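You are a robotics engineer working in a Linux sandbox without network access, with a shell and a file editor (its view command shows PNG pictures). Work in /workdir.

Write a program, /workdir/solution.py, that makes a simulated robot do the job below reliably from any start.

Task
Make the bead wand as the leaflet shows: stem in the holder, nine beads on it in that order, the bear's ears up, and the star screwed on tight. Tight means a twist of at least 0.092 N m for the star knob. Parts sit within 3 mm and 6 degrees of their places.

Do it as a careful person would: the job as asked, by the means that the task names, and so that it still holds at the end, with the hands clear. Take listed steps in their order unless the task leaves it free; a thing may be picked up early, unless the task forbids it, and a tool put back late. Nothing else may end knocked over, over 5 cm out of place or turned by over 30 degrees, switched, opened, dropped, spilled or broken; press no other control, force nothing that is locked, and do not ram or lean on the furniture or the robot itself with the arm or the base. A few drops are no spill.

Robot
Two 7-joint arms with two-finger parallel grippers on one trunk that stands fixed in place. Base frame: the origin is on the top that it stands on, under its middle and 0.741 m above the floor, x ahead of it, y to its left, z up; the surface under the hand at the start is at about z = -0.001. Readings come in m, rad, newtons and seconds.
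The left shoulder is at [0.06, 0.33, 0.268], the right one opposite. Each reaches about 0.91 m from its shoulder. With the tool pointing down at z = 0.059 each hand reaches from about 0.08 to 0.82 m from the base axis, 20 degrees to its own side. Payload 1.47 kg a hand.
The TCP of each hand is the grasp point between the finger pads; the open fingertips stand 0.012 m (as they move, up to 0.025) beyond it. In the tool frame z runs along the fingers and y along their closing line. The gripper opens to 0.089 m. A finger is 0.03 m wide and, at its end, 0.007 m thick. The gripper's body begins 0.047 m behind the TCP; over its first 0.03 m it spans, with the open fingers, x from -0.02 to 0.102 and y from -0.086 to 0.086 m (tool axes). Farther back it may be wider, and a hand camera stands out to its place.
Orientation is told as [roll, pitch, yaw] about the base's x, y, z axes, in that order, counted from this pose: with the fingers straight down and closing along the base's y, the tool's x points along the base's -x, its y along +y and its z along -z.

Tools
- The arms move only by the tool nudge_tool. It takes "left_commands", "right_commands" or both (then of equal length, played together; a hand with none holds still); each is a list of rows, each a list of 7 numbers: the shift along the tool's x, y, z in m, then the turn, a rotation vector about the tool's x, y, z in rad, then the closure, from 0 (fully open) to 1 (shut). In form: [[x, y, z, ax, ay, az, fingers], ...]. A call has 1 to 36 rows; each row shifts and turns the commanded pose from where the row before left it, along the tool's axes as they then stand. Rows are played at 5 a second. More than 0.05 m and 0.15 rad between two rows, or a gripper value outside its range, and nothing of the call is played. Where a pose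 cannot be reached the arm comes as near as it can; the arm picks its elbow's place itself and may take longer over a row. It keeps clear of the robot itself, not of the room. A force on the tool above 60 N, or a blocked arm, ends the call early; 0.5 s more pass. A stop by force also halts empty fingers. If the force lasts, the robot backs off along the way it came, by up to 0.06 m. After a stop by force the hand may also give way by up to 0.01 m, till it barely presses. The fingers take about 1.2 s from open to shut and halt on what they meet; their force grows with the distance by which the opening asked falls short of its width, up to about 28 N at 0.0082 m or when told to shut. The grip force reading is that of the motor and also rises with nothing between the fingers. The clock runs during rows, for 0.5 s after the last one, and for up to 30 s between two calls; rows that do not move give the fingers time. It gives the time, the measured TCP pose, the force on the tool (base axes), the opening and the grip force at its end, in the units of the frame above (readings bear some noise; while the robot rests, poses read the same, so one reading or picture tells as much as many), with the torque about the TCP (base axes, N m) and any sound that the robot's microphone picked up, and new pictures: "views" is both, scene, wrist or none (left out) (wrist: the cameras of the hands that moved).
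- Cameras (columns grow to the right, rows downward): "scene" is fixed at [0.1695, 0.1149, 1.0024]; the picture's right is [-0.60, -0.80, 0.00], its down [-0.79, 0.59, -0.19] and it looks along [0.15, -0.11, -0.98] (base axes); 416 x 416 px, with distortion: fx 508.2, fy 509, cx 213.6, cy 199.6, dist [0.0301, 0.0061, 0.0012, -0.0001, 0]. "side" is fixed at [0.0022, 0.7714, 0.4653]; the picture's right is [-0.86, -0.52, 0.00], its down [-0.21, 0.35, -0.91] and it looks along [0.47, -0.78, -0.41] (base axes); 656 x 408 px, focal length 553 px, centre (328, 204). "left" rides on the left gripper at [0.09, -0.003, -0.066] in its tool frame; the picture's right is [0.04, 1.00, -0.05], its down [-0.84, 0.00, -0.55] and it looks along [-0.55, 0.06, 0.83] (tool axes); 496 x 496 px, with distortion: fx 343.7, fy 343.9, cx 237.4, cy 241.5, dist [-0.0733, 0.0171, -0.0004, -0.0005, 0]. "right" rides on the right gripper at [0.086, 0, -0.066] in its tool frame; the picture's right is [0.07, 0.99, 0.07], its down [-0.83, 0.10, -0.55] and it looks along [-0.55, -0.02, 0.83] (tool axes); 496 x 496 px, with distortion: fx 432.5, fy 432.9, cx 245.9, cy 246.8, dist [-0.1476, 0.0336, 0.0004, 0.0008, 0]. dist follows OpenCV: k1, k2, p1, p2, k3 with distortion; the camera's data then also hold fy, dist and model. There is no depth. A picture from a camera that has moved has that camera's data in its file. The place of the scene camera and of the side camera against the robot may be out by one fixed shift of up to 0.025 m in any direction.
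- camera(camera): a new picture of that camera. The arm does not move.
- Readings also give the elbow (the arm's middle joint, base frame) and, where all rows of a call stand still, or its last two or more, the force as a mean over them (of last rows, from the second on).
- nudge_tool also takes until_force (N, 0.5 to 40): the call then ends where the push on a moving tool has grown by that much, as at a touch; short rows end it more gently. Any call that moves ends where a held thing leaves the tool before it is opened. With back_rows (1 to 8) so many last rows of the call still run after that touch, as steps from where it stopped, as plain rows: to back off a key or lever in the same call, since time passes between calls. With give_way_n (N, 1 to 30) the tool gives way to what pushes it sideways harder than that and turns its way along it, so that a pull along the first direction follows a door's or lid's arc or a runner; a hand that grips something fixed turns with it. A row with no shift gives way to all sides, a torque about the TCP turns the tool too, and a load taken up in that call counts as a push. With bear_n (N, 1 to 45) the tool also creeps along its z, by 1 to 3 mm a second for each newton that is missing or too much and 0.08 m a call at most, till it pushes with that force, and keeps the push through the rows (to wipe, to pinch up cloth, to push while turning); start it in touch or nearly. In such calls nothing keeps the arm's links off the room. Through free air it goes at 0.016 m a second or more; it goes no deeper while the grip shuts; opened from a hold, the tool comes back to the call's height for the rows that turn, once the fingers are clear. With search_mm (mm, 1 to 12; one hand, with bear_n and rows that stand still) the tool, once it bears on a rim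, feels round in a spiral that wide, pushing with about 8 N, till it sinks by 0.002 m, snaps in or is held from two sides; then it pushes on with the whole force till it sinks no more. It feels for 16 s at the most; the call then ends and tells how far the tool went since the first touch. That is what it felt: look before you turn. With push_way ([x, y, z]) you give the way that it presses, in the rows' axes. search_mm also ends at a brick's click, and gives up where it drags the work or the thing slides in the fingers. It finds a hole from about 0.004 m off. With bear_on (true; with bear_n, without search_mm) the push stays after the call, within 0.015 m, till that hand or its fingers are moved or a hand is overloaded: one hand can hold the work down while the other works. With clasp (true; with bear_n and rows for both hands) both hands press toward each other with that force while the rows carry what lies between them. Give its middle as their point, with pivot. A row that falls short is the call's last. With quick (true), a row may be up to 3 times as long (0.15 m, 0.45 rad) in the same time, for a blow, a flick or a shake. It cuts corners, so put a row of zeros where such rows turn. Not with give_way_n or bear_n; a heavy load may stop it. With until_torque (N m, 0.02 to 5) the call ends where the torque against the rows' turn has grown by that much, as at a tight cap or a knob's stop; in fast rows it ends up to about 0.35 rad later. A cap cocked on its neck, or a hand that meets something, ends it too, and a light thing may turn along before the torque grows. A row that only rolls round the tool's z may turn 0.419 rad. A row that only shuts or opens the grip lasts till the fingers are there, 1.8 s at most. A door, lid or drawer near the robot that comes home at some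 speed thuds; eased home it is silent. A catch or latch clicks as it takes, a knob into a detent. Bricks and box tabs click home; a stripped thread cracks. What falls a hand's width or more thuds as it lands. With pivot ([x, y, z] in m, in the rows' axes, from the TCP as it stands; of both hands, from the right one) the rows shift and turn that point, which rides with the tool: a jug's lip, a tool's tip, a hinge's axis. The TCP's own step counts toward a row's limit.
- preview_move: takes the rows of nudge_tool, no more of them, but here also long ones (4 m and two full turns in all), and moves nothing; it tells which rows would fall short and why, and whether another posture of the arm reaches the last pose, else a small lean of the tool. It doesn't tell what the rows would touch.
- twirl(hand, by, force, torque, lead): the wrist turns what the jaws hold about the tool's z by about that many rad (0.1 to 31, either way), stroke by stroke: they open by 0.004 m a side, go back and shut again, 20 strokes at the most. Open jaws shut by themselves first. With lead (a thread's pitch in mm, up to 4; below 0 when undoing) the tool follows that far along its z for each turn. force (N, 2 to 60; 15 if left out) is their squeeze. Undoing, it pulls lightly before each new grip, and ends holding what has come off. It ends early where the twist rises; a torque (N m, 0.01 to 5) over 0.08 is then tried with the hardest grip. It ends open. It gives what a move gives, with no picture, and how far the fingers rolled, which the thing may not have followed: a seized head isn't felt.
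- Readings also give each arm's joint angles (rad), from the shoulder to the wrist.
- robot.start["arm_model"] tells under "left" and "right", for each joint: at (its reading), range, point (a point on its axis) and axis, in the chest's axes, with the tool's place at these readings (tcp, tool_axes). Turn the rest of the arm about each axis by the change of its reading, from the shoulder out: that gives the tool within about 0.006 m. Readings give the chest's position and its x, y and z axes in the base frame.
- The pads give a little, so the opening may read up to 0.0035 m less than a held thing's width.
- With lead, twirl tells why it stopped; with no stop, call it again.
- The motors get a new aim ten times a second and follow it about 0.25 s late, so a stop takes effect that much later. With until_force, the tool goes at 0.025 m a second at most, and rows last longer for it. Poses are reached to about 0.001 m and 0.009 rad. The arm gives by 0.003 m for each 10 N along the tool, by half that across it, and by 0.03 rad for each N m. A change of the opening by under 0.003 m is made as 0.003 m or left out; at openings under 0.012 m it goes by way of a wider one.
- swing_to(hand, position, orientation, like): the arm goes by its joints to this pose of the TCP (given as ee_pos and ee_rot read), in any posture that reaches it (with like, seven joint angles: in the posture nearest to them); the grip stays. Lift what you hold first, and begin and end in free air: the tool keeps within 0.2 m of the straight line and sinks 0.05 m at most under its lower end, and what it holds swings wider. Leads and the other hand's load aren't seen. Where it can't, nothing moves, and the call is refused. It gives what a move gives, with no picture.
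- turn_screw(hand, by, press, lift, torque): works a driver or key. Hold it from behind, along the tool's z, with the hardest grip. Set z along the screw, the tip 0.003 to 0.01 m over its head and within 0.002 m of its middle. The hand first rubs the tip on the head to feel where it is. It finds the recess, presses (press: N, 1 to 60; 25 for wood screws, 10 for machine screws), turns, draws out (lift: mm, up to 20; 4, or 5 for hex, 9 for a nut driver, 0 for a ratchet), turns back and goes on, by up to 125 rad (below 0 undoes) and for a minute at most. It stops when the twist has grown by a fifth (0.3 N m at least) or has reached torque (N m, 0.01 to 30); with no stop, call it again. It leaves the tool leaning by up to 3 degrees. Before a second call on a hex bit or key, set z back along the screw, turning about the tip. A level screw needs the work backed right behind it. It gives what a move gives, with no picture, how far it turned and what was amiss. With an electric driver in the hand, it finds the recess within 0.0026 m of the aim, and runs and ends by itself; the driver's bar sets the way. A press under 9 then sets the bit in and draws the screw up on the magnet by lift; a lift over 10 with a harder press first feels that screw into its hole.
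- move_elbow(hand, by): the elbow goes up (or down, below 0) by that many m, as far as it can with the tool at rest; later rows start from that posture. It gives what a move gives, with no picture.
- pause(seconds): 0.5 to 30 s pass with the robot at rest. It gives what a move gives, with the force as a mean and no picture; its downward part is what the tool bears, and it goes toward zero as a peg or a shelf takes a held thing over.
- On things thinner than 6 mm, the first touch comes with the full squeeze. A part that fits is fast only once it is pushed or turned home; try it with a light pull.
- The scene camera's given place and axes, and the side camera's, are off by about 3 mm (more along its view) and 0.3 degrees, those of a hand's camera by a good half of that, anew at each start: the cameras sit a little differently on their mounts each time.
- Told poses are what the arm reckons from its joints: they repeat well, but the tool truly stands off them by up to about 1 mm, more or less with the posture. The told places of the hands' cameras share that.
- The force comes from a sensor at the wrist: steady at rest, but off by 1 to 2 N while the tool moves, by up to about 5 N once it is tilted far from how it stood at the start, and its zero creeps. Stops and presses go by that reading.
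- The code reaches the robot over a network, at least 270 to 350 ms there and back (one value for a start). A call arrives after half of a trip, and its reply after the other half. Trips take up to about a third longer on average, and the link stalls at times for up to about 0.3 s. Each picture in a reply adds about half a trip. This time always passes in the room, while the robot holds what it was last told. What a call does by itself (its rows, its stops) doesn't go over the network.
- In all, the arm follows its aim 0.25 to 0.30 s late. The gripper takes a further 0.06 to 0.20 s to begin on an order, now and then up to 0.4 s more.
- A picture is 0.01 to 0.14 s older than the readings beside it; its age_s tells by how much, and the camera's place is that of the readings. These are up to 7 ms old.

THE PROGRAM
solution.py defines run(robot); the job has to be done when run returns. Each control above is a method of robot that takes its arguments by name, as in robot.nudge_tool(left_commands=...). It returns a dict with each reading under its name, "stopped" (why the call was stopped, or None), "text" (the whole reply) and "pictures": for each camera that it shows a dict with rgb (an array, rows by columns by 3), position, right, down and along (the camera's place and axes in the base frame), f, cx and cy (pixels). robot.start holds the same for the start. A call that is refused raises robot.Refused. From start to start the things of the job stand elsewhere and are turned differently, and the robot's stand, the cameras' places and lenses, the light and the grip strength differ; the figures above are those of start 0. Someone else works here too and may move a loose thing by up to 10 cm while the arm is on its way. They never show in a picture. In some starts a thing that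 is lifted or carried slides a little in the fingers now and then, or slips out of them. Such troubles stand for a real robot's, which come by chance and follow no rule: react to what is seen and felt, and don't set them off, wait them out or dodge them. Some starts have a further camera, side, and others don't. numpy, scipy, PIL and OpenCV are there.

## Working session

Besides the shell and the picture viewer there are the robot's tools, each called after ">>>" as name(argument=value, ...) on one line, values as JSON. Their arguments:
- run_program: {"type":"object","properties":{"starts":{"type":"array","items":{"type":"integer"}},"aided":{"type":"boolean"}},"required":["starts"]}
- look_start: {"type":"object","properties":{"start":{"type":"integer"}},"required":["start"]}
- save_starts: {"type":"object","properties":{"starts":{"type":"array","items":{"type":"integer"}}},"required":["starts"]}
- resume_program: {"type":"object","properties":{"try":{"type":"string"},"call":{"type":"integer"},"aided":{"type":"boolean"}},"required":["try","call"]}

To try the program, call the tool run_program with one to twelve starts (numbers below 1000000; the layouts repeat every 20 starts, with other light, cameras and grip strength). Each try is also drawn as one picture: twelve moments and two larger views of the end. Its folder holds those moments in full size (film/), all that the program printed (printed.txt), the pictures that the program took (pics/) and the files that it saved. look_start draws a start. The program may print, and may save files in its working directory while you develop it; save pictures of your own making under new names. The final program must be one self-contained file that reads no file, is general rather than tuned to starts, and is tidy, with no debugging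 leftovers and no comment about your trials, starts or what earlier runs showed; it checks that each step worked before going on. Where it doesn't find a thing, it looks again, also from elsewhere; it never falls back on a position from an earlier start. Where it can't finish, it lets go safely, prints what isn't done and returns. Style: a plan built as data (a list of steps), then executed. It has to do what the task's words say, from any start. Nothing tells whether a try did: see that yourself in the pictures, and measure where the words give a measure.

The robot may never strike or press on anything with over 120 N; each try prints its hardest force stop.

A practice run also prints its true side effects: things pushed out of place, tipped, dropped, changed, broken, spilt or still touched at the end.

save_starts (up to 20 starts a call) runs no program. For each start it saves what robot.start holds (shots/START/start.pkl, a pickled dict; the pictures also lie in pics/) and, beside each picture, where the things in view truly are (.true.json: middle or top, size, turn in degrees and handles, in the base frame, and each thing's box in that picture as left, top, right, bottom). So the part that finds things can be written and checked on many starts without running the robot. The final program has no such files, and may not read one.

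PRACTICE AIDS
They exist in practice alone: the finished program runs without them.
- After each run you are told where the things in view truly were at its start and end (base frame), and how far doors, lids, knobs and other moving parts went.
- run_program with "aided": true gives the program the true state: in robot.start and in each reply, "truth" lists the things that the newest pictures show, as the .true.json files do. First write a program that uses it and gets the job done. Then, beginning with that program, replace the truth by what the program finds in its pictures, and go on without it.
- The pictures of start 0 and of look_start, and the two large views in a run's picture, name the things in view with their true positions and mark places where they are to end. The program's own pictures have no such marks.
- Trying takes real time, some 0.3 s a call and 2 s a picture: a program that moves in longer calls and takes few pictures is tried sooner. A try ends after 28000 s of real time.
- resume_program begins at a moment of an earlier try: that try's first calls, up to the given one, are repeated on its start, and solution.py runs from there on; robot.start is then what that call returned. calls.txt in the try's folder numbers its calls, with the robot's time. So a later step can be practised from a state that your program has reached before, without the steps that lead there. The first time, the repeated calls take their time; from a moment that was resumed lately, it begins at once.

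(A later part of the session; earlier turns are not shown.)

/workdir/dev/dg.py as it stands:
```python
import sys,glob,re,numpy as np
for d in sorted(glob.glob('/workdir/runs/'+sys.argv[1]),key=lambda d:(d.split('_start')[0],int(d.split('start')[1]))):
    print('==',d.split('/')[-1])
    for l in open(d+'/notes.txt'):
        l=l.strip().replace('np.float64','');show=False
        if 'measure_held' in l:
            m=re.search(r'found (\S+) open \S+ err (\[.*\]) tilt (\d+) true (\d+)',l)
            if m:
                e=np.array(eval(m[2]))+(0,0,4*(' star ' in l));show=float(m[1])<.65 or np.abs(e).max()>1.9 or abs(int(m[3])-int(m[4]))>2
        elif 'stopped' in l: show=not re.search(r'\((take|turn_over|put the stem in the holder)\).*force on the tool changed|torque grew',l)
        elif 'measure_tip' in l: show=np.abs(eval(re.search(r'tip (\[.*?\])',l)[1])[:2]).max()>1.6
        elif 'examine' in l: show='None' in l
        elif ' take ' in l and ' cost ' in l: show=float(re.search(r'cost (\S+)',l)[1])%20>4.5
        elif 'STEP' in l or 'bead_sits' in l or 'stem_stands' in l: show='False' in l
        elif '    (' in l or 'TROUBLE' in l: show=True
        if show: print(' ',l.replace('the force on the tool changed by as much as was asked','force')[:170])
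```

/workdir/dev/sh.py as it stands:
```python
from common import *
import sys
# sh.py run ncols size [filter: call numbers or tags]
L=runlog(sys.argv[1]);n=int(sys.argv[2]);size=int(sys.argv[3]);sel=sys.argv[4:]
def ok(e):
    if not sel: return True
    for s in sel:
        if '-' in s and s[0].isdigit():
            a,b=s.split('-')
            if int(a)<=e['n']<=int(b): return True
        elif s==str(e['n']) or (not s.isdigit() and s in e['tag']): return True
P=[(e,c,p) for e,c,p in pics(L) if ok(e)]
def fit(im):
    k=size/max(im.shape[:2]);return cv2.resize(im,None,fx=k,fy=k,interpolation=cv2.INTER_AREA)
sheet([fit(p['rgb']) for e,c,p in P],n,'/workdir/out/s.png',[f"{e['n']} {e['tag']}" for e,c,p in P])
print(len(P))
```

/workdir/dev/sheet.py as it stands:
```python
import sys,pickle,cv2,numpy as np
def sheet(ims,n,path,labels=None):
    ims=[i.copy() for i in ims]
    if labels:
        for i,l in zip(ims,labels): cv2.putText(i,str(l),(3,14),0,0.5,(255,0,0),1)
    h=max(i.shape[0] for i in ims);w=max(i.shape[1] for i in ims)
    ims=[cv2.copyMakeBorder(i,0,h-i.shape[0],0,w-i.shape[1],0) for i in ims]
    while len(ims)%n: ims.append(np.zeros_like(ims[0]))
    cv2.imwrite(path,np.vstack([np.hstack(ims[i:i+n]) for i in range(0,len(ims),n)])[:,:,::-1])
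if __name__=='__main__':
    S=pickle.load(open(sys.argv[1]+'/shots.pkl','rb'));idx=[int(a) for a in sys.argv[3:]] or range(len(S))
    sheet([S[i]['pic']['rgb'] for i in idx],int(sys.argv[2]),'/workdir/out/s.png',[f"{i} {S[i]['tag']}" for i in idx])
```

View /workdir/runs/020_start38/film.png

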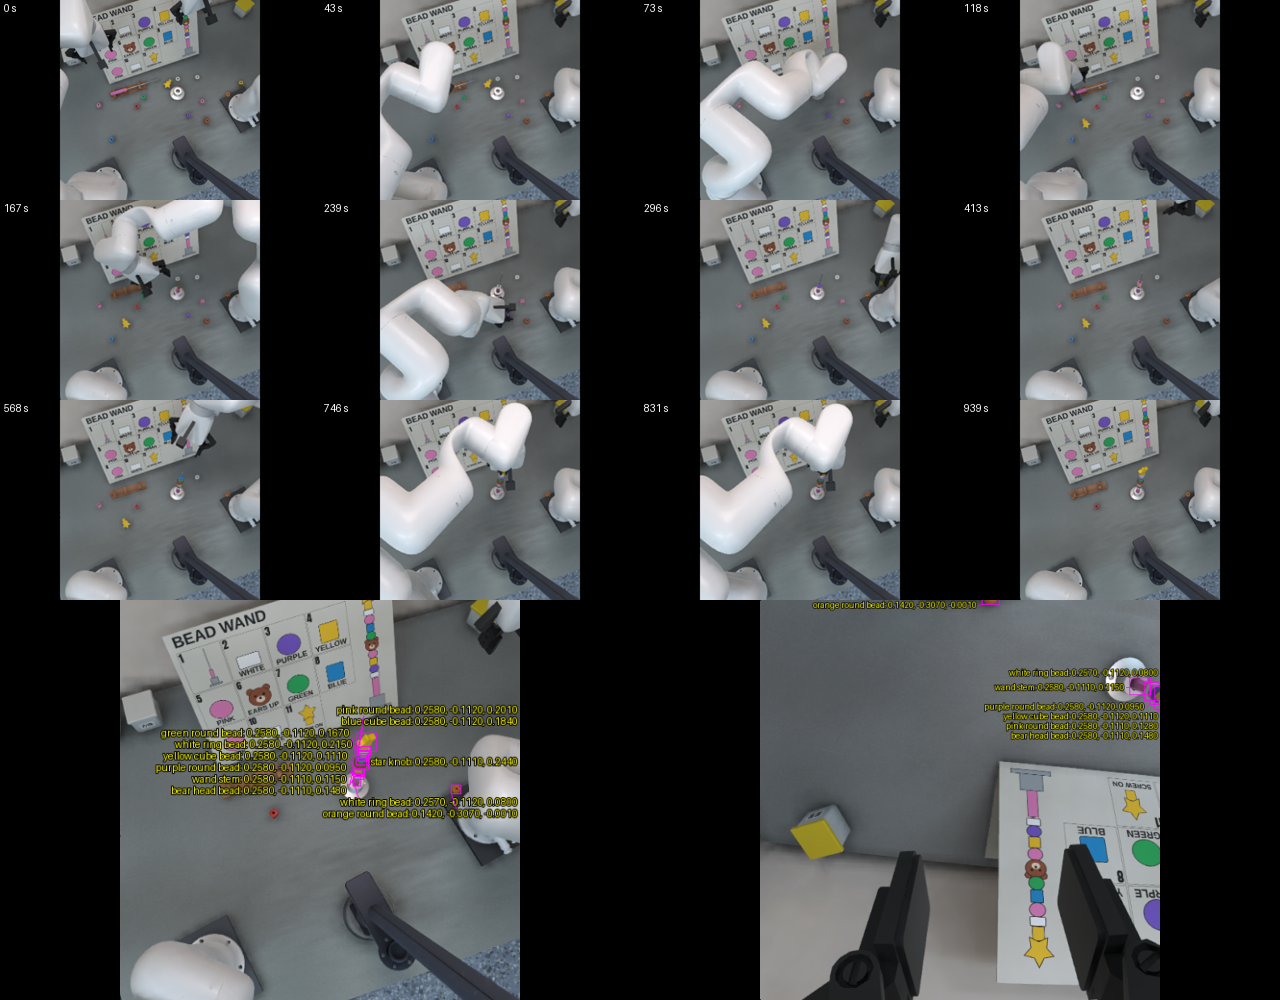

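>>> run_program(starts=[40,41,42,43,44,45,46,47,48,49,50,51], aided=true)

```text
start 40: the program ran to its end; ended at 943 s after 472 calls; force stops 0; side effects: none; picture: runs/021_start40/film.png
truly, at the start (base frame, m): wand stem middle [0.48, 0.205, 0.016], turned -5.0 degrees; white ring bead middle [0.322, 0.332, 0.004], turned 7.0 degrees; purple round bead middle [0.332, 0.049, 0.006], turned -154.0 degrees; yellow cube bead middle [0.195, -0.117, 0.006], turned 55.0 degrees; pink round bead middle [0.349, 0.225, 0.006], turned 83.0 degrees; bear head bead middle [0.247, -0.003, 0.009], turned -62.0 degrees; green round bead middle [0.383, 0.135, 0.006], turned 154.0 degrees; blue cube bead middle [0.353, -0.028, 0.006], turned -56.0 degrees; pink round bead middle [0.48, -0.261, 0.006], turned 77.0 degrees; white ring bead middle [0.328, 0.15, 0.004], turned -42.0 degrees; star knob middle [0.43, -0.037, 0.005], turned 38.0 degrees; red cube bead middle [0.402, 0.246, 0.006], turned -98.0 degrees; wand leaflet middle [0.629, 0.007, 0.134], turned -99.0 degrees; orange round bead middle [0.258, -0.142, 0.006], turned -139.0 degrees; white lidded tub middle [0.741, 0.398, 0.031], turned -104.0 degrees; pink lidded tub middle [0.752, 0.492, 0.031], turned -118.0 degrees
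truly, at the end (base frame, m): wand stem middle [0.369, 0.049, 0.11], turned 80.0 degrees; white ring bead middle [0.369, 0.049, 0.201], turned 72.0 degrees; purple round bead middle [0.369, 0.049, 0.092], turned -138.0 degrees; yellow cube bead middle [0.369, 0.049, 0.107], turned 90.0 degrees; pink round bead middle [0.369, 0.048, 0.122], turned -7.0 degrees; bear head bead middle [0.369, 0.049, 0.14], turned -14.0 degrees; green round bead middle [0.368, 0.048, 0.158], turned 127.0 degrees; blue cube bead middle [0.369, 0.048, 0.173], turned -70.0 degrees; pink round bead middle [0.369, 0.049, 0.188], turned 112.0 degrees; white ring bead middle [0.369, 0.048, 0.08], turned -44.0 degrees; star knob middle [0.369, 0.049, 0.227], turned 13.0 degrees; red cube bead middle [0.402, 0.246, 0.006], turned -98.0 degrees; orange round bead middle [0.258, -0.142, 0.006], turned -139.0 degrees
thread bead 4: the fingers didn't close on the pink part
The star is tightened with 0.142 N m.
The bead wand is finished.

start 41: the program ran to its end; ended at 847 s after 438 calls; force stops 0; side effects: none; picture: runs/021_start41/film.png
truly, at the start (base frame, m): wand stem middle [0.39, -0.011, 0.007], turned 3.0 degrees; white ring bead middle [0.423, -0.224, -0.005], turned 52.0 degrees; purple round bead middle [0.116, -0.567, -0.002], turned 116.0 degrees; yellow cube bead middle [0.273, -0.233, -0.002], turned -10.0 degrees; pink round bead middle [0.265, -0.27, -0.002], turned 116.0 degrees; bear head bead middle [0.387, -0.159, 0.0], turned -53.0 degrees; green round bead middle [0.377, -0.479, -0.002], turned 47.0 degrees; blue cube bead middle [0.283, -0.041, -0.002], turned -65.0 degrees; pink round bead middle [0.288, 0.066, -0.002], turned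 -116.0 degrees; white ring bead middle [0.188, -0.181, -0.005], turned -174.0 degrees; star knob middle [0.26, -0.47, -0.004], turned 21.0 degrees; wand leaflet middle [0.575, -0.176, 0.129], turned -88.0 degrees; red cube bead middle [0.301, 0.004, -0.002], turned -109.0 degrees; orange round bead middle [0.249, -0.397, -0.002], turned -158.0 degrees; yellow lidded tub middle [0.637, -0.633, 0.022], turned -52.0 degrees; white lidded tub middle [0.615, 0.238, 0.022], turned -82.0 degrees
truly, at the end (base frame, m): wand stem middle [0.311, -0.186, 0.1], turned -91.0 degrees; white ring bead middle [0.311, -0.186, 0.07], turned 101.0 degrees; purple round bead middle [0.311, -0.187, 0.082], turned -132.0 degrees; yellow cube bead middle [0.311, -0.186, 0.097], turned 19.0 degrees; pink round bead middle [0.311, -0.187, 0.112], turned 70.0 degrees; bear head bead middle [0.311, -0.186, 0.129], turned -36.0 degrees; green round bead middle [0.311, -0.186, 0.147], turned 64.0 degrees; blue cube bead middle [0.311, -0.187, 0.161], turned -49.0 degrees; pink round bead middle [0.311, -0.186, 0.176], turned -101.0 degrees; white ring bead middle [0.311, -0.186, 0.189], turned -177.0 degrees; star knob middle [0.311, -0.186, 0.215], turned 139.0 degrees; orange round bead middle [0.249, -0.397, -0.002], turned -158.0 degrees
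The star is tightened with 0.146 N m.
The bead wand is finished.

start 42: the program ran to its end; ended at 1159 s after 550 calls; force stops 0; side effects: none; picture: runs/021_start42/film.png
truly, at the start (base frame, m): wand stem middle [0.351, 0.206, 0.011], turned 17.0 degrees; white ring bead middle [0.102, 0.243, -0.002], turned -10.0 degrees; purple round bead middle [0.381, -0.093, 0.001], turned 127.0 degrees; yellow cube bead middle [0.299, 0.134, 0.001], turned -156.0 degrees; pink round bead middle [0.402, 0.011, 0.001], turned -20.0 degrees; bear head bead middle [0.416, -0.105, 0.003], turned 44.0 degrees; green round bead middle [0.347, -0.041, 0.001], turned 121.0 degrees; blue cube bead middle [0.173, 0.198, 0.001], turned -3.0 degrees; pink round bead middle [0.246, 0.089, 0.001], turned 119.0 degrees; white ring bead middle [0.297, -0.296, -0.002], turned 103.0 degrees; star knob middle [0.533, -0.225, -0.001], turned 105.0 degrees; wand leaflet middle [0.567, 0.083, 0.126], turned -76.0 degrees; orange round bead middle [0.297, -0.2, 0.001], turned -137.0 degrees; red cube bead middle [0.26, 0.201, 0.001], turned -77.0 degrees; yellow lidded tub middle [0.731, -0.368, 0.022], turned -89.0 degrees
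truly, at the end (base frame, m): wand stem middle [0.312, 0.018, 0.104], turned 102.0 degrees; white ring bead middle [0.311, 0.018, 0.193], turned 108.0 degrees; purple round bead middle [0.312, 0.019, 0.086], turned 120.0 degrees; yellow cube bead middle [0.311, 0.018, 0.1], turned 154.0 degrees; pink round bead middle [0.312, 0.019, 0.115], turned 5.0 degrees; bear head bead middle [0.312, 0.018, 0.133], turned 60.0 degrees; green round bead middle [0.312, 0.018, 0.15], turned 122.0 degrees; blue cube bead middle [0.311, 0.019, 0.165], turned -5.0 degrees; pink round bead middle [0.311, 0.018, 0.18], turned 112.0 degrees; white ring bead middle [0.312, 0.018, 0.073], turned -169.0 degrees; star knob middle [0.312, 0.018, 0.219], turned 25.0 degrees; red cube bead middle [0.26, 0.201, 0.001], turned -77.0 degrees; orange round bead middle [0.297, -0.2, 0.001], turned -137.0 degrees
thread bead 1: the white part is no longer where it was
thread bead 9: the white part has shifted in the fingers
thread bead 9: the arm fell short of its aim
thread bead 9: the white part has shifted in the fingers
thread bead 9: the white part has shifted in the fingers
The star is tightened with 0.143 N m.
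The bead wand is finished.

start 43: the program ran to its end; ended at 864 s after 436 calls; force stops 0; side effects: none; picture: runs/021_start43/film.png
truly, at the start (base frame, m): wand stem middle [0.392, 0.171, 0.012], turned 3.0 degrees; white ring bead middle [0.259, 0.012, -0.002], turned -144.0 degrees; purple round bead middle [0.297, -0.112, 0.001], turned 134.0 degrees; yellow cube bead middle [0.29, -0.275, 0.001], turned 9.0 degrees; pink round bead middle [0.247, 0.084, 0.001], turned 6.0 degrees; bear head bead middle [0.379, 0.338, 0.004], turned -79.0 degrees; green round bead middle [0.37, 0.006, 0.001], turned -143.0 degrees; blue cube bead middle [0.209, 0.342, 0.001], turned 37.0 degrees; pink round bead middle [0.428, 0.037, 0.001], turned -151.0 degrees; white ring bead middle [0.309, -0.352, -0.002], turned -73.0 degrees; star knob middle [0.353, -0.318, -0.001], turned -95.0 degrees; red cube bead middle [0.296, 0.192, 0.001], turned -89.0 degrees; wand leaflet middle [0.568, 0.026, 0.119], turned -89.0 degrees; orange round bead middle [0.257, -0.2, 0.001], turned -104.0 degrees; white lidded tub middle [0.617, 0.421, 0.022], turned -78.0 degrees; pink lidded tub middle [0.602, 0.507, 0.022], turned -78.0 degrees
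truly, at the end (base frame, m): wand stem middle [0.313, -0.001, 0.116], turned -85.0 degrees; white ring bead middle [0.313, -0.001, 0.081], turned -142.0 degrees; purple round bead middle [0.313, -0.001, 0.095], turned 158.0 degrees; yellow cube bead middle [0.313, 0.0, 0.112], turned 72.0 degrees; pink round bead middle [0.314, -0.001, 0.129], turned 33.0 degrees; bear head bead middle [0.314, -0.001, 0.148], turned -103.0 degrees; green round bead middle [0.314, -0.001, 0.168], turned -145.0 degrees; blue cube bead middle [0.313, -0.001, 0.185], turned 92.0 degrees; pink round bead middle [0.314, -0.001, 0.201], turned -154.0 degrees; white ring bead middle [0.314, -0.001, 0.215], turned 22.0 degrees; star knob middle [0.313, -0.001, 0.245], turned 16.0 degrees; orange round bead middle [0.257, -0.2, 0.001], turned -104.0 degrees; red cube bead middle [0.296, 0.192, 0.001], turned -89.0 degrees
The star is tightened with 0.140 N m.
The bead wand is finished.

start 44: the program ran to its end; ended at 872 s after 441 calls; force stops 0; side effects: none; picture: runs/021_start44/film.png
truly, at the start (base frame, m): wand stem middle [0.376, 0.181, 0.012], turned 14.0 degrees; white ring bead middle [0.213, 0.032, -0.002], turned -131.0 degrees; purple round bead middle [0.324, -0.094, 0.001], turned 95.0 degrees; yellow cube bead middle [0.27, 0.228, 0.001], turned 22.0 degrees; pink round bead middle [0.39, 0.022, 0.001], turned 66.0 degrees; bear head bead middle [0.173, -0.07, 0.004], turned -92.0 degrees; green round bead middle [0.266, -0.017, 0.001], turned -162.0 degrees; blue cube bead middle [0.409, -0.205, 0.001], turned -120.0 degrees; pink round bead middle [0.308, 0.217, 0.001], turned 24.0 degrees; white ring bead middle [0.368, -0.085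, -0.002], turned -12.0 degrees; star knob middle [0.414, -0.276, 0.0], turned -75.0 degrees; wand leaflet middle [0.59, 0.058, 0.125], turned -78.0 degrees; red cube bead middle [0.275, 0.181, 0.001], turned -34.0 degrees; orange round bead middle [0.312, -0.216, 0.001], turned -128.0 degrees; white lidded tub middle [0.551, 0.465, 0.024], turned -93.0 degrees
truly, at the end (base frame, m): wand stem middle [0.329, -0.001, 0.119], turned -75.0 degrees; white ring bead middle [0.33, -0.001, 0.222], turned -160.0 degrees; purple round bead middle [0.33, -0.001, 0.099], turned 77.0 degrees; yellow cube bead middle [0.329, 0.0, 0.116], turned -44.0 degrees; pink round bead middle [0.33, -0.001, 0.133], turned 87.0 degrees; bear head bead middle [0.329, -0.001, 0.153], turned -46.0 degrees; green round bead middle [0.329, -0.001, 0.173], turned -157.0 degrees; blue cube bead middle [0.33, -0.001, 0.19], turned -43.0 degrees; pink round bead middle [0.33, -0.001, 0.208], turned -44.0 degrees; white ring bead middle [0.329, -0.001, 0.084], turned 12.0 degrees; star knob middle [0.329, -0.001, 0.252], turned -165.0 degrees; orange round bead middle [0.312, -0.216, 0.001], turned -128.0 degrees; red cube bead middle [0.275, 0.181, 0.001], turned -34.0 degrees
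The star is tightened with 0.144 N m.
The bead wand is finished.

start 45: the program ran to its end; ended at 857 s after 435 calls; force stops 0; side effects: none; picture: runs/021_start45/film.png
truly, at the start (base frame, m): wand stem middle [0.395, 0.19, 0.01], turned 1.0 degrees; white ring bead middle [0.237, -0.076, -0.002], turned -81.0 degrees; purple round bead middle [0.246, 0.065, 0.0], turned -63.0 degrees; yellow cube bead middle [0.055, -0.132, 0.0], turned 102.0 degrees; pink round bead middle [0.432, 0.079, 0.0], turned 150.0 degrees; bear head bead middle [0.44, 0.178, 0.003], turned -77.0 degrees; green round bead middle [0.278, 0.193, 0.0], turned -89.0 degrees; blue cube bead middle [0.157, -0.012, 0.0], turned -118.0 degrees; pink round bead middle [0.398, -0.283, 0.0], turned 35.0 degrees; white ring bead middle [0.215, -0.356, -0.002], turned -81.0 degrees; star knob middle [0.357, -0.17, -0.001], turned -153.0 degrees; wand leaflet middle [0.55, 0.026, 0.116], turned -94.0 degrees; red cube bead middle [0.311, 0.224, 0.0], turned -135.0 degrees; orange round bead middle [0.216, -0.171, 0.0], turned -139.0 degrees; yellow lidded tub middle [0.59, -0.452, 0.022], turned -90.0 degrees; white lidded tub middle [0.643, 0.415, 0.022], turned -92.0 degrees
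truly, at the end (base frame, m): wand stem middle [0.3, 0.025, 0.105], turned -96.0 degrees; white ring bead middle [0.3, 0.025, 0.074], turned -69.0 degrees; purple round bead middle [0.3, 0.025, 0.086], turned -59.0 degrees; yellow cube bead middle [0.3, 0.025, 0.101], turned 110.0 degrees; pink round bead middle [0.3, 0.025, 0.117], turned 50.0 degrees; bear head bead middle [0.3, 0.025, 0.134], turned -99.0 degrees; green round bead middle [0.299, 0.024, 0.152], turned -96.0 degrees; blue cube bead middle [0.299, 0.024, 0.167], turned -138.0 degrees; pink round bead middle [0.299, 0.024, 0.182], turned 94.0 degrees; white ring bead middle [0.299, 0.024, 0.195], turned -122.0 degrees; star knob middle [0.3, 0.025, 0.222], turned 84.0 degrees; red cube bead middle [0.311, 0.224, 0.0], turned -135.0 degrees; orange round bead middle [0.216, -0.171, 0.0], turned -139.0 degrees
The star is tightened with 0.142 N m.
The bead wand is finished.

start 46: the program ran to its end; ended at 890 s after 463 calls; force stops 0; side effects: none; picture: runs/021_start46/film.png
truly, at the start (base frame, m): wand stem middle [0.452, 0.09, 0.009], turned -8.0 degrees; white ring bead middle [0.497, 0.199, -0.003], turned -148.0 degrees; purple round bead middle [0.304, -0.129, -0.001], turned 71.0 degrees; yellow cube bead middle [0.263, -0.017, -0.001], turned 167.0 degrees; pink round bead middle [0.428, -0.217, -0.001], turned 67.0 degrees; bear head bead middle [0.457, -0.079, 0.002], turned 52.0 degrees; green round bead middle [0.292, 0.198, -0.001], turned 15.0 degrees; blue cube bead middle [0.176, -0.308, -0.001], turned 105.0 degrees; pink round bead middle [0.282, 0.046, -0.001], turned -12.0 degrees; white ring bead middle [0.369, 0.003, -0.003], turned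 -92.0 degrees; star knob middle [0.377, -0.139, -0.002], turned 87.0 degrees; wand leaflet middle [0.604, -0.124, 0.126], turned -98.0 degrees; orange round bead middle [0.229, -0.254, -0.001], turned -79.0 degrees; red cube bead middle [0.36, 0.143, -0.001], turned -102.0 degrees; yellow lidded tub middle [0.583, -0.557, 0.021], turned -65.0 degrees
truly, at the end (base frame, m): wand stem middle [0.344, -0.068, 0.104], turned -99.0 degrees; white ring bead middle [0.344, -0.067, 0.194], turned 177.0 degrees; purple round bead middle [0.344, -0.067, 0.086], turned 72.0 degrees; yellow cube bead middle [0.344, -0.068, 0.101], turned 152.0 degrees; pink round bead middle [0.345, -0.067, 0.182], turned 68.0 degrees; bear head bead middle [0.344, -0.067, 0.134], turned 23.0 degrees; green round bead middle [0.345, -0.068, 0.151], turned -72.0 degrees; blue cube bead middle [0.344, -0.068, 0.166], turned 105.0 degrees; pink round bead middle [0.344, -0.068, 0.116], turned -12.0 degrees; white ring bead middle [0.344, -0.067, 0.073], turned -124.0 degrees; star knob middle [0.344, -0.068, 0.221], turned 138.0 degrees; orange round bead middle [0.229, -0.254, -0.001], turned -79.0 degrees
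The star is tightened with 0.143 N m.
The bead wand is finished.

start 47: the program ran to its end; ended at 842 s after 425 calls; force stops 0; side effects: none; picture: runs/021_start47/film.png
truly, at the start (base frame, m): wand stem middle [0.407, 0.165, 0.017], turned 59.0 degrees; white ring bead middle [0.247, 0.226, 0.003], turned -120.0 degrees; purple round bead middle [0.463, 0.089, 0.006], turned -170.0 degrees; yellow cube bead middle [0.401, -0.073, 0.006], turned -138.0 degrees; pink round bead middle [0.465, -0.104, 0.006], turned -141.0 degrees; bear head bead middle [0.336, -0.292, 0.009], turned 160.0 degrees; green round bead middle [0.342, -0.142, 0.006], turned -178.0 degrees; blue cube bead middle [0.396, -0.009, 0.006], turned 124.0 degrees; pink round bead middle [0.276, -0.077, 0.006], turned -78.0 degrees; white ring bead middle [0.302, 0.07, 0.003], turned -152.0 degrees; star knob middle [0.339, -0.233, 0.005], turned 69.0 degrees; orange round bead middle [0.282, -0.226, 0.006], turned -47.0 degrees; wand leaflet middle [0.602, 0.016, 0.124], turned -84.0 degrees; red cube bead middle [0.311, 0.174, 0.006], turned -49.0 degrees
truly, at the end (base frame, m): wand stem middle [0.34, -0.012, 0.12], turned -81.0 degrees; white ring bead middle [0.34, -0.012, 0.219], turned 158.0 degrees; purple round bead middle [0.34, -0.012, 0.1], turned -172.0 degrees; yellow cube bead middle [0.341, -0.012, 0.116], turned -132.0 degrees; pink round bead middle [0.34, -0.012, 0.205], turned -120.0 degrees; bear head bead middle [0.34, -0.012, 0.152], turned -130.0 degrees; green round bead middle [0.34, -0.012, 0.172], turned -150.0 degrees; blue cube bead middle [0.34, -0.012, 0.188], turned 136.0 degrees; pink round bead middle [0.34, -0.012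, 0.133], turned -81.0 degrees; white ring bead middle [0.34, -0.012, 0.086], turned -168.0 degrees; star knob middle [0.34, -0.012, 0.248], turned 144.0 degrees; orange round bead middle [0.282, -0.226, 0.006], turned -47.0 degrees; red cube bead middle [0.311, 0.174, 0.006], turned -49.0 degrees
The star is tightened with 0.143 N m.
The bead wand is finished.

start 48: the program ran to its end; ended at 1001 s after 492 calls; force stops 0; side effects: none; picture: runs/021_start48/film.png
truly, at the start (base frame, m): wand stem middle [0.296, 0.195, 0.014], turned 5.0 degrees; white ring bead middle [0.078, -0.096, 0.001], turned 72.0 degrees; purple round bead middle [0.331, -0.239, 0.003], turned 14.0 degrees; yellow cube bead middle [0.213, 0.129, 0.003], turned -112.0 degrees; pink round bead middle [0.101, -0.005, 0.003], turned 120.0 degrees; bear head bead middle [0.355, 0.307, 0.006], turned -60.0 degrees; green round bead middle [0.152, 0.063, 0.003], turned -91.0 degrees; blue cube bead middle [0.219, 0.175, 0.003], turned 85.0 degrees; pink round bead middle [0.048, 0.107, 0.003], turned -56.0 degrees; white ring bead middle [0.313, -0.042, 0.001], turned 0.0 degrees; star knob middle [0.24, -0.055, 0.002], turned 50.0 degrees; wand leaflet middle [0.482, -0.001, 0.127], turned -84.0 degrees; yellow lidded tub middle [0.572, -0.402, 0.023], turned -132.0 degrees; red cube bead middle [0.194, 0.23, 0.003], turned -71.0 degrees; white lidded tub middle [0.501, 0.452, 0.023], turned -67.0 degrees; orange round bead middle [0.174, -0.182, 0.003], turned -55.0 degrees
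truly, at the end (base frame, m): wand stem middle [0.226, 0.02, 0.118], turned 97.0 degrees; white ring bead middle [0.226, 0.019, 0.217], turned 23.0 degrees; purple round bead middle [0.227, 0.019, 0.098], turned -61.0 degrees; yellow cube bead middle [0.226, 0.019, 0.114], turned -88.0 degrees; pink round bead middle [0.226, 0.019, 0.131], turned 103.0 degrees; bear head bead middle [0.226, 0.02, 0.15], turned 127.0 degrees; green round bead middle [0.226, 0.019, 0.17], turned -117.0 degrees; blue cube bead middle [0.226, 0.019, 0.187], turned 112.0 degrees; pink round bead middle [0.226, 0.019, 0.203], turned -61.0 degrees; white ring bead middle [0.227, 0.019, 0.084], turned -38.0 degrees; star knob middle [0.226, 0.02, 0.246], turned -132.0 degrees; red cube bead middle [0.194, 0.23, 0.003], turned -71.0 degrees; orange round bead middle [0.174, -0.182, 0.003], turned -55.0 degrees
put the stem in the holder: no free way to the holder
start the star on its thread: the star part has shifted in the fingers
The star is tightened with 0.144 N m.
The bead wand is finished.

start 49: the program ran to its end; ended at 916 s after 475 calls; force stops 0; side effects: none; picture: runs/021_start49/film.png
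truly, at the start (base frame, m): wand stem middle [0.356, 0.246, 0.009], turned 6.0 degrees; white ring bead middle [0.314, -0.276, -0.004], turned -100.0 degrees; purple round bead middle [0.216, -0.178, -0.001], turned 82.0 degrees; yellow cube bead middle [0.418, 0.068, -0.001], turned -130.0 degrees; pink round bead middle [0.409, 0.389, -0.001], turned -156.0 degrees; bear head bead middle [0.166, -0.002, 0.001], turned 96.0 degrees; green round bead middle [0.322, -0.156, -0.001], turned -97.0 degrees; blue cube bead middle [0.403, 0.186, -0.001], turned -88.0 degrees; pink round bead middle [0.207, 0.036, -0.001], turned -88.0 degrees; white ring bead middle [0.169, 0.097, -0.004], turned -168.0 degrees; star knob middle [0.214, -0.026, -0.003], turned -123.0 degrees; wand leaflet middle [0.546, 0.136, 0.132], turned -90.0 degrees; orange round bead middle [0.2, -0.122, -0.001], turned -63.0 degrees; red cube bead middle [0.247, 0.276, -0.001], turned -31.0 degrees; white lidded tub middle [0.58, 0.484, 0.02], turned -100.0 degrees
truly, at the end (base frame, m): wand stem middle [0.273, 0.074, 0.104], turned -90.0 degrees; white ring bead middle [0.273, 0.073, 0.195], turned -149.0 degrees; purple round bead middle [0.273, 0.074, 0.085], turned 58.0 degrees; yellow cube bead middle [0.274, 0.073, 0.101], turned -46.0 degrees; pink round bead middle [0.273, 0.073, 0.182], turned 134.0 degrees; bear head bead middle [0.273, 0.073, 0.134], turned 72.0 degrees; green round bead middle [0.273, 0.073, 0.151], turned -75.0 degrees; blue cube bead middle [0.273, 0.073, 0.167], turned -161.0 degrees; pink round bead middle [0.273, 0.073, 0.116], turned -87.0 degrees; white ring bead middle [0.272, 0.073, 0.073], turned -168.0 degrees; star knob middle [0.273, 0.074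, 0.221], turned -93.0 degrees; red cube bead middle [0.247, 0.276, -0.001], turned -31.0 degrees
The star is tightened with 0.148 N m.
The bead wand is finished.

start 50: the program ran to its end; ended at 861 s after 425 calls; force stops 0; side effects: none; picture: runs/021_start50/film.png
truly, at the start (base frame, m): wand stem middle [0.435, 0.193, 0.017], turned 148.0 degrees; white ring bead middle [0.35, -0.092, 0.004], turned -1.0 degrees; purple round bead middle [0.366, -0.165, 0.007], turned 6.0 degrees; yellow cube bead middle [0.28, 0.228, 0.007], turned 170.0 degrees; pink round bead middle [0.273, -0.263, 0.007], turned 119.0 degrees; bear head bead middle [0.466, 0.143, 0.009], turned -46.0 degrees; green round bead middle [0.237, -0.072, 0.007], turned -93.0 degrees; blue cube bead middle [0.439, 0.011, 0.007], turned -62.0 degrees; pink round bead middle [0.337, 0.169, 0.007], turned -65.0 degrees; white ring bead middle [0.337, -0.318, 0.004], turned 139.0 degrees; star knob middle [0.403, -0.014, 0.005], turned 24.0 degrees; red cube bead middle [0.344, 0.219, 0.007], turned -74.0 degrees; wand leaflet middle [0.603, 0.013, 0.124], turned -94.0 degrees; orange round bead middle [0.262, -0.171, 0.007], turned -62.0 degrees; white lidded tub middle [0.681, 0.418, 0.03], turned -71.0 degrees; yellow lidded tub middle [0.617, -0.455, 0.03], turned -56.0 degrees
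truly, at the end (base frame, m): wand stem middle [0.34, 0.03, 0.12], turned 90.0 degrees; white ring bead middle [0.339, 0.029, 0.086], turned 9.0 degrees; purple round bead middle [0.34, 0.029, 0.1], turned 19.0 degrees; yellow cube bead middle [0.34, 0.03, 0.116], turned -133.0 degrees; pink round bead middle [0.34, 0.03, 0.204], turned -118.0 degrees; bear head bead middle [0.339, 0.03, 0.152], turned -87.0 degrees; green round bead middle [0.34, 0.03, 0.171], turned -94.0 degrees; blue cube bead middle [0.339, 0.03, 0.187], turned 130.0 degrees; pink round bead middle [0.34, 0.029, 0.133], turned -88.0 degrees; white ring bead middle [0.34, 0.03, 0.218], turned -106.0 degrees; star knob middle [0.34, 0.03, 0.246], turned 130.0 degrees; red cube bead middle [0.344, 0.219, 0.007], turned -74.0 degrees; orange round bead middle [0.262, -0.171, 0.007], turned -62.0 degrees
The star is tightened with 0.143 N m.
The bead wand is finished.

start 51: the program ran to its end; ended at 883 s after 452 calls; force stops 0; side effects: none; picture: runs/021_start51/film.png
truly, at the start (base frame, m): wand stem middle [0.409, 0.266, 0.016], turned 4.0 degrees; white ring bead middle [0.114, -0.123, 0.004], turned 57.0 degrees; purple round bead middle [0.276, 0.037, 0.006], turned -105.0 degrees; yellow cube bead middle [0.366, -0.015, 0.006], turned 93.0 degrees; pink round bead middle [0.225, -0.258, 0.006], turned -133.0 degrees; bear head bead middle [0.247, 0.111, 0.009], turned -114.0 degrees; green round bead middle [0.378, 0.059, 0.006], turned 1.0 degrees; blue cube bead middle [0.385, 0.122, 0.006], turned 29.0 degrees; pink round bead middle [0.129, 0.16, 0.006], turned 173.0 degrees; white ring bead middle [0.257, -0.047, 0.004], turned 95.0 degrees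; star knob middle [0.423, -0.169, 0.005], turned -53.0 degrees; red cube bead middle [0.316, 0.305, 0.006], turned -26.0 degrees; wand leaflet middle [0.592, 0.133, 0.13], turned -89.0 degrees; orange round bead middle [0.266, -0.101, 0.006], turned -44.0 degrees; yellow lidded tub middle [0.656, -0.37, 0.026], turned -115.0 degrees; white lidded tub middle [0.628, 0.509, 0.026], turned -94.0 degrees
truly, at the end (base frame, m): wand stem middle [0.331, 0.092, 0.113], turned 93.0 degrees; white ring bead middle [0.331, 0.092, 0.205], turned 75.0 degrees; purple round bead middle [0.331, 0.093, 0.094], turned -133.0 degrees; yellow cube bead middle [0.331, 0.092, 0.109], turned 110.0 degrees; pink round bead middle [0.331, 0.093, 0.192], turned -163.0 degrees; bear head bead middle [0.332, 0.092, 0.143], turned -140.0 degrees; green round bead middle [0.331, 0.092, 0.161], turned 12.0 degrees; blue cube bead middle [0.331, 0.092, 0.176], turned -26.0 degrees; pink round bead middle [0.331, 0.092, 0.125], turned 170.0 degrees; white ring bead middle [0.331, 0.092, 0.081], turned 101.0 degrees; star knob middle [0.331, 0.092, 0.232], turned -53.0 degrees; red cube bead middle [0.316, 0.305, 0.006], turned -26.0 degrees
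thread bead 2: the purple part is no longer where it was
The star is tightened with 0.143 N m.
The bead wand is finished.
```

```bash
cd /workdir/dev; python dg.py '021*' | grep -v "bring_to_rod) nudge_tool stopped in row 1[0-3]" | cut -c1-150
```

```text
== 021_start40
  [156] TROUBLE thread bead 4: the fingers didn't close on the pink part
  [160] bead_sits False
  [163] examine ('pink', None)
== 021_start41
  [53]    (insert_stem) nudge_tool stopped in row 10 (right hand): force
  [54]    (insert_stem) nudge_tool stopped in row 3 (right hand): force
  [55]    (insert_stem) nudge_tool the right tool went since the first touch: [-0.0007, -0.0006, -0.0162] | stopped in row 2 (right hand): it sank and
== 021_start42
  [50]    (insert_stem) nudge_tool stopped in row 16 (right hand): force
  [66] TROUBLE thread bead 1: the white part is no longer where it was
  [69] bead_sits False
  [71] examine ('white', None)
  [291] TROUBLE thread bead 9: the white part has shifted in the fingers
  [296]    (let_go) nudge_tool stopped in row 24 (right hand): force
  [302] bead_sits False
  [310]    (take) nudge_tool left hand out of reach, approached as far as the arm can: row 2 (row 2: the arm would meet the robot's body; short by 0.0
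  [311]    (take) nudge_tool left hand out of reach, approached as far as the arm can: row 1 (row 1: the arm would meet the robot's body; short by 0.0
  [312]    (take) nudge_tool left hand out of reach, approached as far as the arm can: row 1 (row 1: the arm would meet the robot's body; short by 0.0
  [313] TROUBLE thread bead 9: the arm fell short of its aim
  [319] bead_sits False
  [335] TROUBLE thread bead 9: the white part has shifted in the fingers
  [340]    (let_go) nudge_tool stopped in row 24 (left hand): force
  [348] bead_sits False
  [362] TROUBLE thread bead 9: the white part has shifted in the fingers
  [367]    (let_go) nudge_tool stopped in row 23 (left hand): force
  [374] bead_sits False
== 021_start43
== 021_start44
  [54]    (insert_stem) nudge_tool stopped in row 11 (right hand): force
  [55]    (insert_stem) nudge_tool stopped in row 4 (right hand): force
  [56]    (insert_stem) nudge_tool the right tool went since the first touch: [0.0001, -0.0002, -0.0221] | stopped in row 2 (right hand): it sank and 
  [339] take star right cost 6.4 at [369.8, -298.7, 21.1] axis [0. 0. 1.] hold [-0.2, -0.0, 15.3] w 0.012 table -0.0071
== 021_start45
== 021_start46
== 021_start47
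  [52]    (insert_stem) nudge_tool stopped in row 10 (right hand): force
  [53]    (insert_stem) nudge_tool stopped in row 4 (right hand): force
  [54]    (insert_stem) nudge_tool the right tool went since the first touch: [-0.0006, -0.0001, -0.0202] | stopped in row 2 (right hand): it sank and
== 021_start48
  [51] TROUBLE put the stem in the holder: no free way to the holder
  [56]    (let_go) nudge_tool stopped in row 22 (left hand): force
  [62] stem_stands (False, [0.0, -0.1, 0.2, -1.0], (0.78))
  [86]    (insert_stem) nudge_tool stopped in row 13 (right hand): force
  [372] TROUBLE start the star on its thread: the star part has shifted in the fingers
  [378]    (let_go) nudge_tool stopped in row 20 (left hand): force
== 021_start49
== 021_start50
  [45] measure_held_stem stem hold [-32.7, 0.1, 42.4] lean 65.1 found 0.89 open 0.0152 err [-0.9, 1.0, 3.1] tilt 90 true 90
  [48] measure_held_stem stem hold [-32.7, 0.0, 42.8] lean 64.9 found 0.94 open 0.0152 err [-2.0, 0.4, 3.3] tilt 0 true 0
  [229] take blue left cost 8.4 at [438.4, 11.2, 6.6] axis [0. 0. 1.] hold [-0.2, 0.0, 20.9] w 0.0165 table -0.0015
== 021_start51
  [55]    (insert_stem) nudge_tool stopped in row 9 (left hand): force
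  [56]    (insert_stem) nudge_tool stopped in row 4 (left hand): force
  [57]    (insert_stem) nudge_tool the left tool went since the first touch: [0.0003, 0.0, 0.0]
  [99] TROUBLE thread bead 2: the purple part is no longer where it was
  [103] bead_sits False
  [106] examine ('purple', None)
```

```bash
cd /workdir/dev; grep -E "^\[(2[89][0-9]|3[0-9][0-9])\]" ../runs/021_start42/notes.txt | grep -v "    (" | cut -c1-190; python sh.py 021_start42 4 400 283-291 328-335 355-362 380-395
```

```text
[280] examine ('white', ([10.8, 202.5, -1.3], [0.0, 0.0, 1.0]))
[290] take white right cost 1.5 at [9.7, 203.0, -1.3] axis [0. 0. 1.] hold [-12.1, 0.0, 22.1] w 0.0172 table -0.0063
[291] TROUBLE thread bead 9: the white part has shifted in the fingers
[302] bead_sits False
[306] examine ('white', ([10.9, 203.0, -1.3], [0.0, 0.0, 1.0]))
[313] TROUBLE thread bead 9: the arm fell short of its aim
[319] bead_sits False
[323] examine ('white', ([11.1, 202.8, -1.3], [0.0, 0.0, 1.0]))
[334] take white left cost 1.6 at [10.2, 203.2, -1.3] axis [0. 0. 1.] hold [-12.3, -0.0, 22.1] w 0.0172 table -0.0063
[335] TROUBLE thread bead 9: the white part has shifted in the fingers
[348] bead_sits False
[352] examine ('white', ([10.6, 203.5, -1.3], [0.0, 0.0, 1.0]))
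[361] take white left cost 3.1 at [10.9, 202.7, -1.3] axis [0. 0. 1.] hold [-12.4, 0.0, 22.0] w 0.0172 table -0.0063
[362] TROUBLE thread bead 9: the white part has shifted in the fingers
[374] bead_sits False
[379] examine ('white', ([9.8, 203.4, -1.3], [0.0, 0.0, 1.0]))
[388] take white left cost 3.1 at [9.5, 204.0, -1.3] axis [0. 0. 1.] hold [-12.5, -0.0, 21.5] w 0.0176 table -0.0063
[389] measure_held white hold [-12.5, -0.1, 21.5] lean 40.1 found 1.00 open 0.0176 err [0.8, -0.1, -0.5] tilt 0 true 0
[394] measure_held white hold [-12.4, -0.0, 21.6] lean 40.1 found 1.00 open 0.0176 err [1.2, 0.2, -0.2] tilt 0 true 0
[394] measure_tip [-0.4, 0.0, -0.0] n 10 last [-0.5, -0.0, -1.3]
[396] bring_to_rod [-0.5, -0.3, -12.5]
10
```

View /workdir/out/s.png

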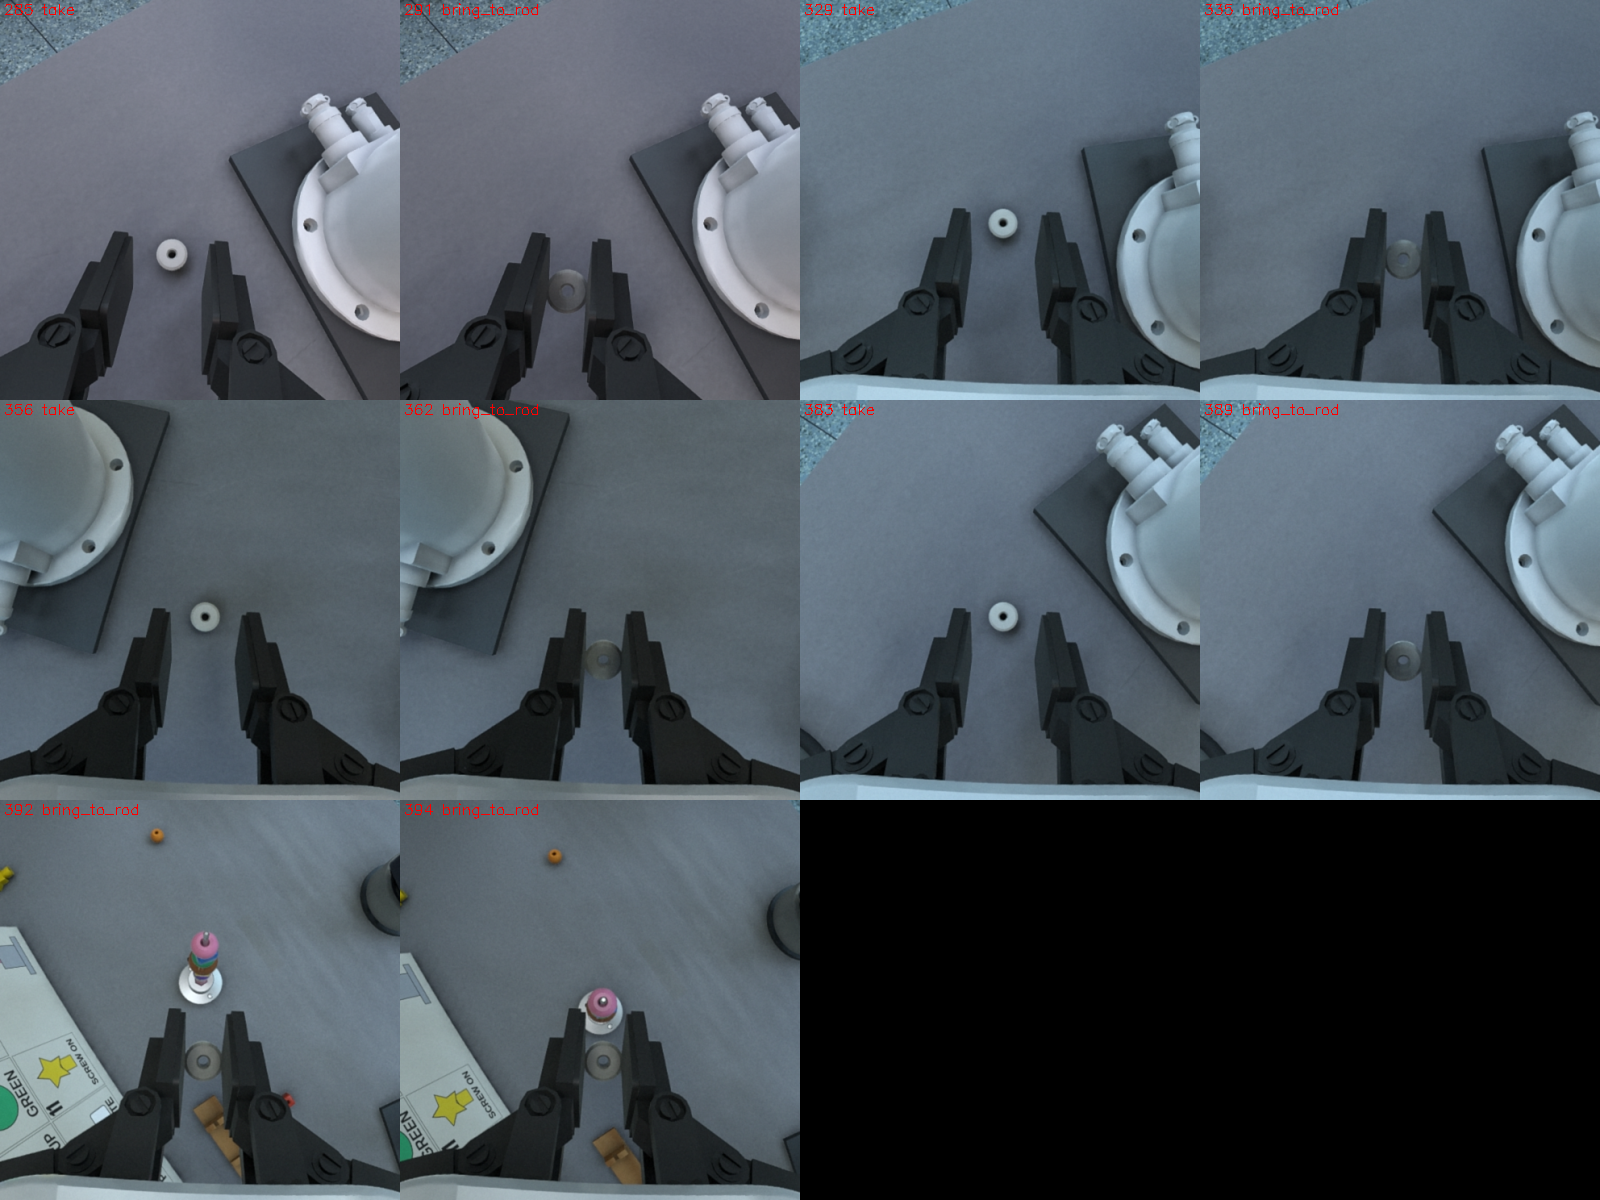

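```bash
cd /workdir/dev; cat common.py hb.py t8.py
```

```text
import pickle, numpy as np, cv2, json, glob
np.set_printoptions(precision=4,suppress=True,linewidth=170)
def load(s): return pickle.load(open(f'/workdir/shots/{s}/start.pkl','rb'))
def truth(s):
    T={}
    for f in glob.glob(f'/workdir/shots/{s}/pics/*.true.json'):
        for t in json.load(open(f))['things']:
            T[(t['name'],tuple(t['centre']))]=t
    return [t for k,t in sorted(T.items())]
from sheet import sheet
def src():
    return ''.join(open(f).read() for f in sorted(glob.glob('/workdir/src/*.py')))
def runlog(name):
    d=glob.glob(f'/workdir/runs/{name}')[0];return pickle.load(open(d+'/log.pkl','rb'))
def pics(L): return [(e,c,p) for e in L['log'] for c,p in e['reply'].get('pictures',{}).items()]
def draw(picture,curves,centre=None,r=248,size=400,gamma=1):
    if centre is None: centre=picture.size/2
    k=size/(2*r);M=np.array([[k,0,size/2-k*centre[0]],[0,k,size/2-k*centre[1]]])
    im=cv2.warpAffine((255*(picture.rgb/255)**gamma).astype(np.uint8),M,(size,size),flags=cv2.INTER_CUBIC)
    for c in curves:
        for p in np.reshape(c,(-1,2)):
            q=M@[*p,1]
            if np.abs(q).max()<5000: cv2.circle(im,(int(round(q[0])),int(round(q[1]))),0 if len(c)>8 else 2,(0,255,255),-1)
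    return im
class Replay:
    """Stands in for the robot: gives logged pictures."""
    def __init__(s,L): s.start=L['start'];s.L=L;s.e=None
    def camera(s,camera): return s.e['reply']
def bench(G,name):
    L=runlog(name);r=Replay(L);b=G['Body'](r);B=G['Bench'](b);out=[]
    for e in L['log']:
        b.reading.update(e['last'])
        if e['name']=='camera' and e['args']['camera'] in('left','right'):
            r.e=e;P=B.shoot(e['args']['camera']);P.e=e;P.hand=e['args']['camera'];P.tag=e['tag'];P.n=e['n'];out.append(P)
    return B,out
# collect held-part pictures with truth
from common import *
import sys,re
exec(src())
items=[]
for d in sorted(sum([glob.glob('/workdir/runs/'+g) for g in sys.argv[1:]],[])):
    name=d.split('/')[-1];B,Ps=bench(globals(),name);Ps={P.n:P for P in Ps};scale=None
    for l in open(d+'/notes.txt'):
        n=int(l[1:l.index(']')])
        if 'find_holder' in l: scale=float(re.search(r'scale (\S+)',l)[1])
        m=re.search(r' take (\S+) (\S+) cost.*axis \[(.*?)\] hold (\[.*?\])',l)
        if m: kind=m[1];h0=np.array(eval(m[4]))/1e3;take=n;k=0
        m=re.search(r' measure_held \S+ hold (\[.*?\]) lean (\S+)',l)
        if m:
            P=Ps[n];T=min(P.e['reply']['truth'],key=lambda t:norm(t['centre']-P.tool.out(h0)))
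            items.append(dict(run=name,n=n,take=take,k=k,kind=kind,h0=h0,lean=np.radians(float(m[2])),fit=np.array(eval(m[1]))/1e3,scale=scale,true=P.tool.into(np.array(T['centre'])+UP*(.0037*scale if kind=='star' else .0004)),tilt=T['tilt'],
               data=P.e['reply']['pictures'][P.hand],shift=B.shifts[P.hand][1],grey=np.median(B.greys[P.hand],0),hidden=P.hidden,tool=(P.tool.p,P.tool.R),opening=P.e['last'][P.hand+'_opening']));k+=1
pickle.dump(items,open('/tmp/held.pkl','wb'));print(len(items))
for a,b in zip(items,items[1:]):
    if b['k'] and (norm(a['true']-b['true'])>.0016 or b['tilt']!=a['tilt']): print(b['run'],b['n'],b['kind'],(b['true']-a['true'])*1e3,a['tilt'],b['tilt'])
for a in items:
    if not a['k'] and (norm(a['true']-a['h0'])>.0022 or a['tilt']): print('first',a['run'],a['n'],a['kind'],(a['true']-a['h0'])*1e3,a['tilt'])
from t7 import *
exec(src())
fo=fit_outlines
def fit_outlines(*a,**k):
    global last
    last=fo(*a,**k);return last
for a in items:
    P=pic(a);s=a['scale']
    if a['kind']=='star':
        hold=Pose(a['h0'],FINGERS_DOWN);h=fit_held_star(P,Thing('star',None,47),hold,s);print(a['run'],a['k'],(last[0]*1e3).round(1),round(last[1],2),h is not None)
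    else:
        l=a['lean'];ax=np.array([np.sin(l),0,-np.cos(l)]);hold=Pose(a['h0'],np.column_stack([np.cross(EY,ax),EY,ax]))
        h=fit_held_bead(P,Thing(a['kind'],None,HUES.get(a['kind'],0)),hold,s)
        if h is None or a['tilt'] or (a['kind']!='white' and abs(last[0][0])>.06): print('   ',a['run'],a['kind'],a['tilt'],np.degrees(last[0][0]).round(1),round(last[1],2),h is not None,np.degrees(l))
```

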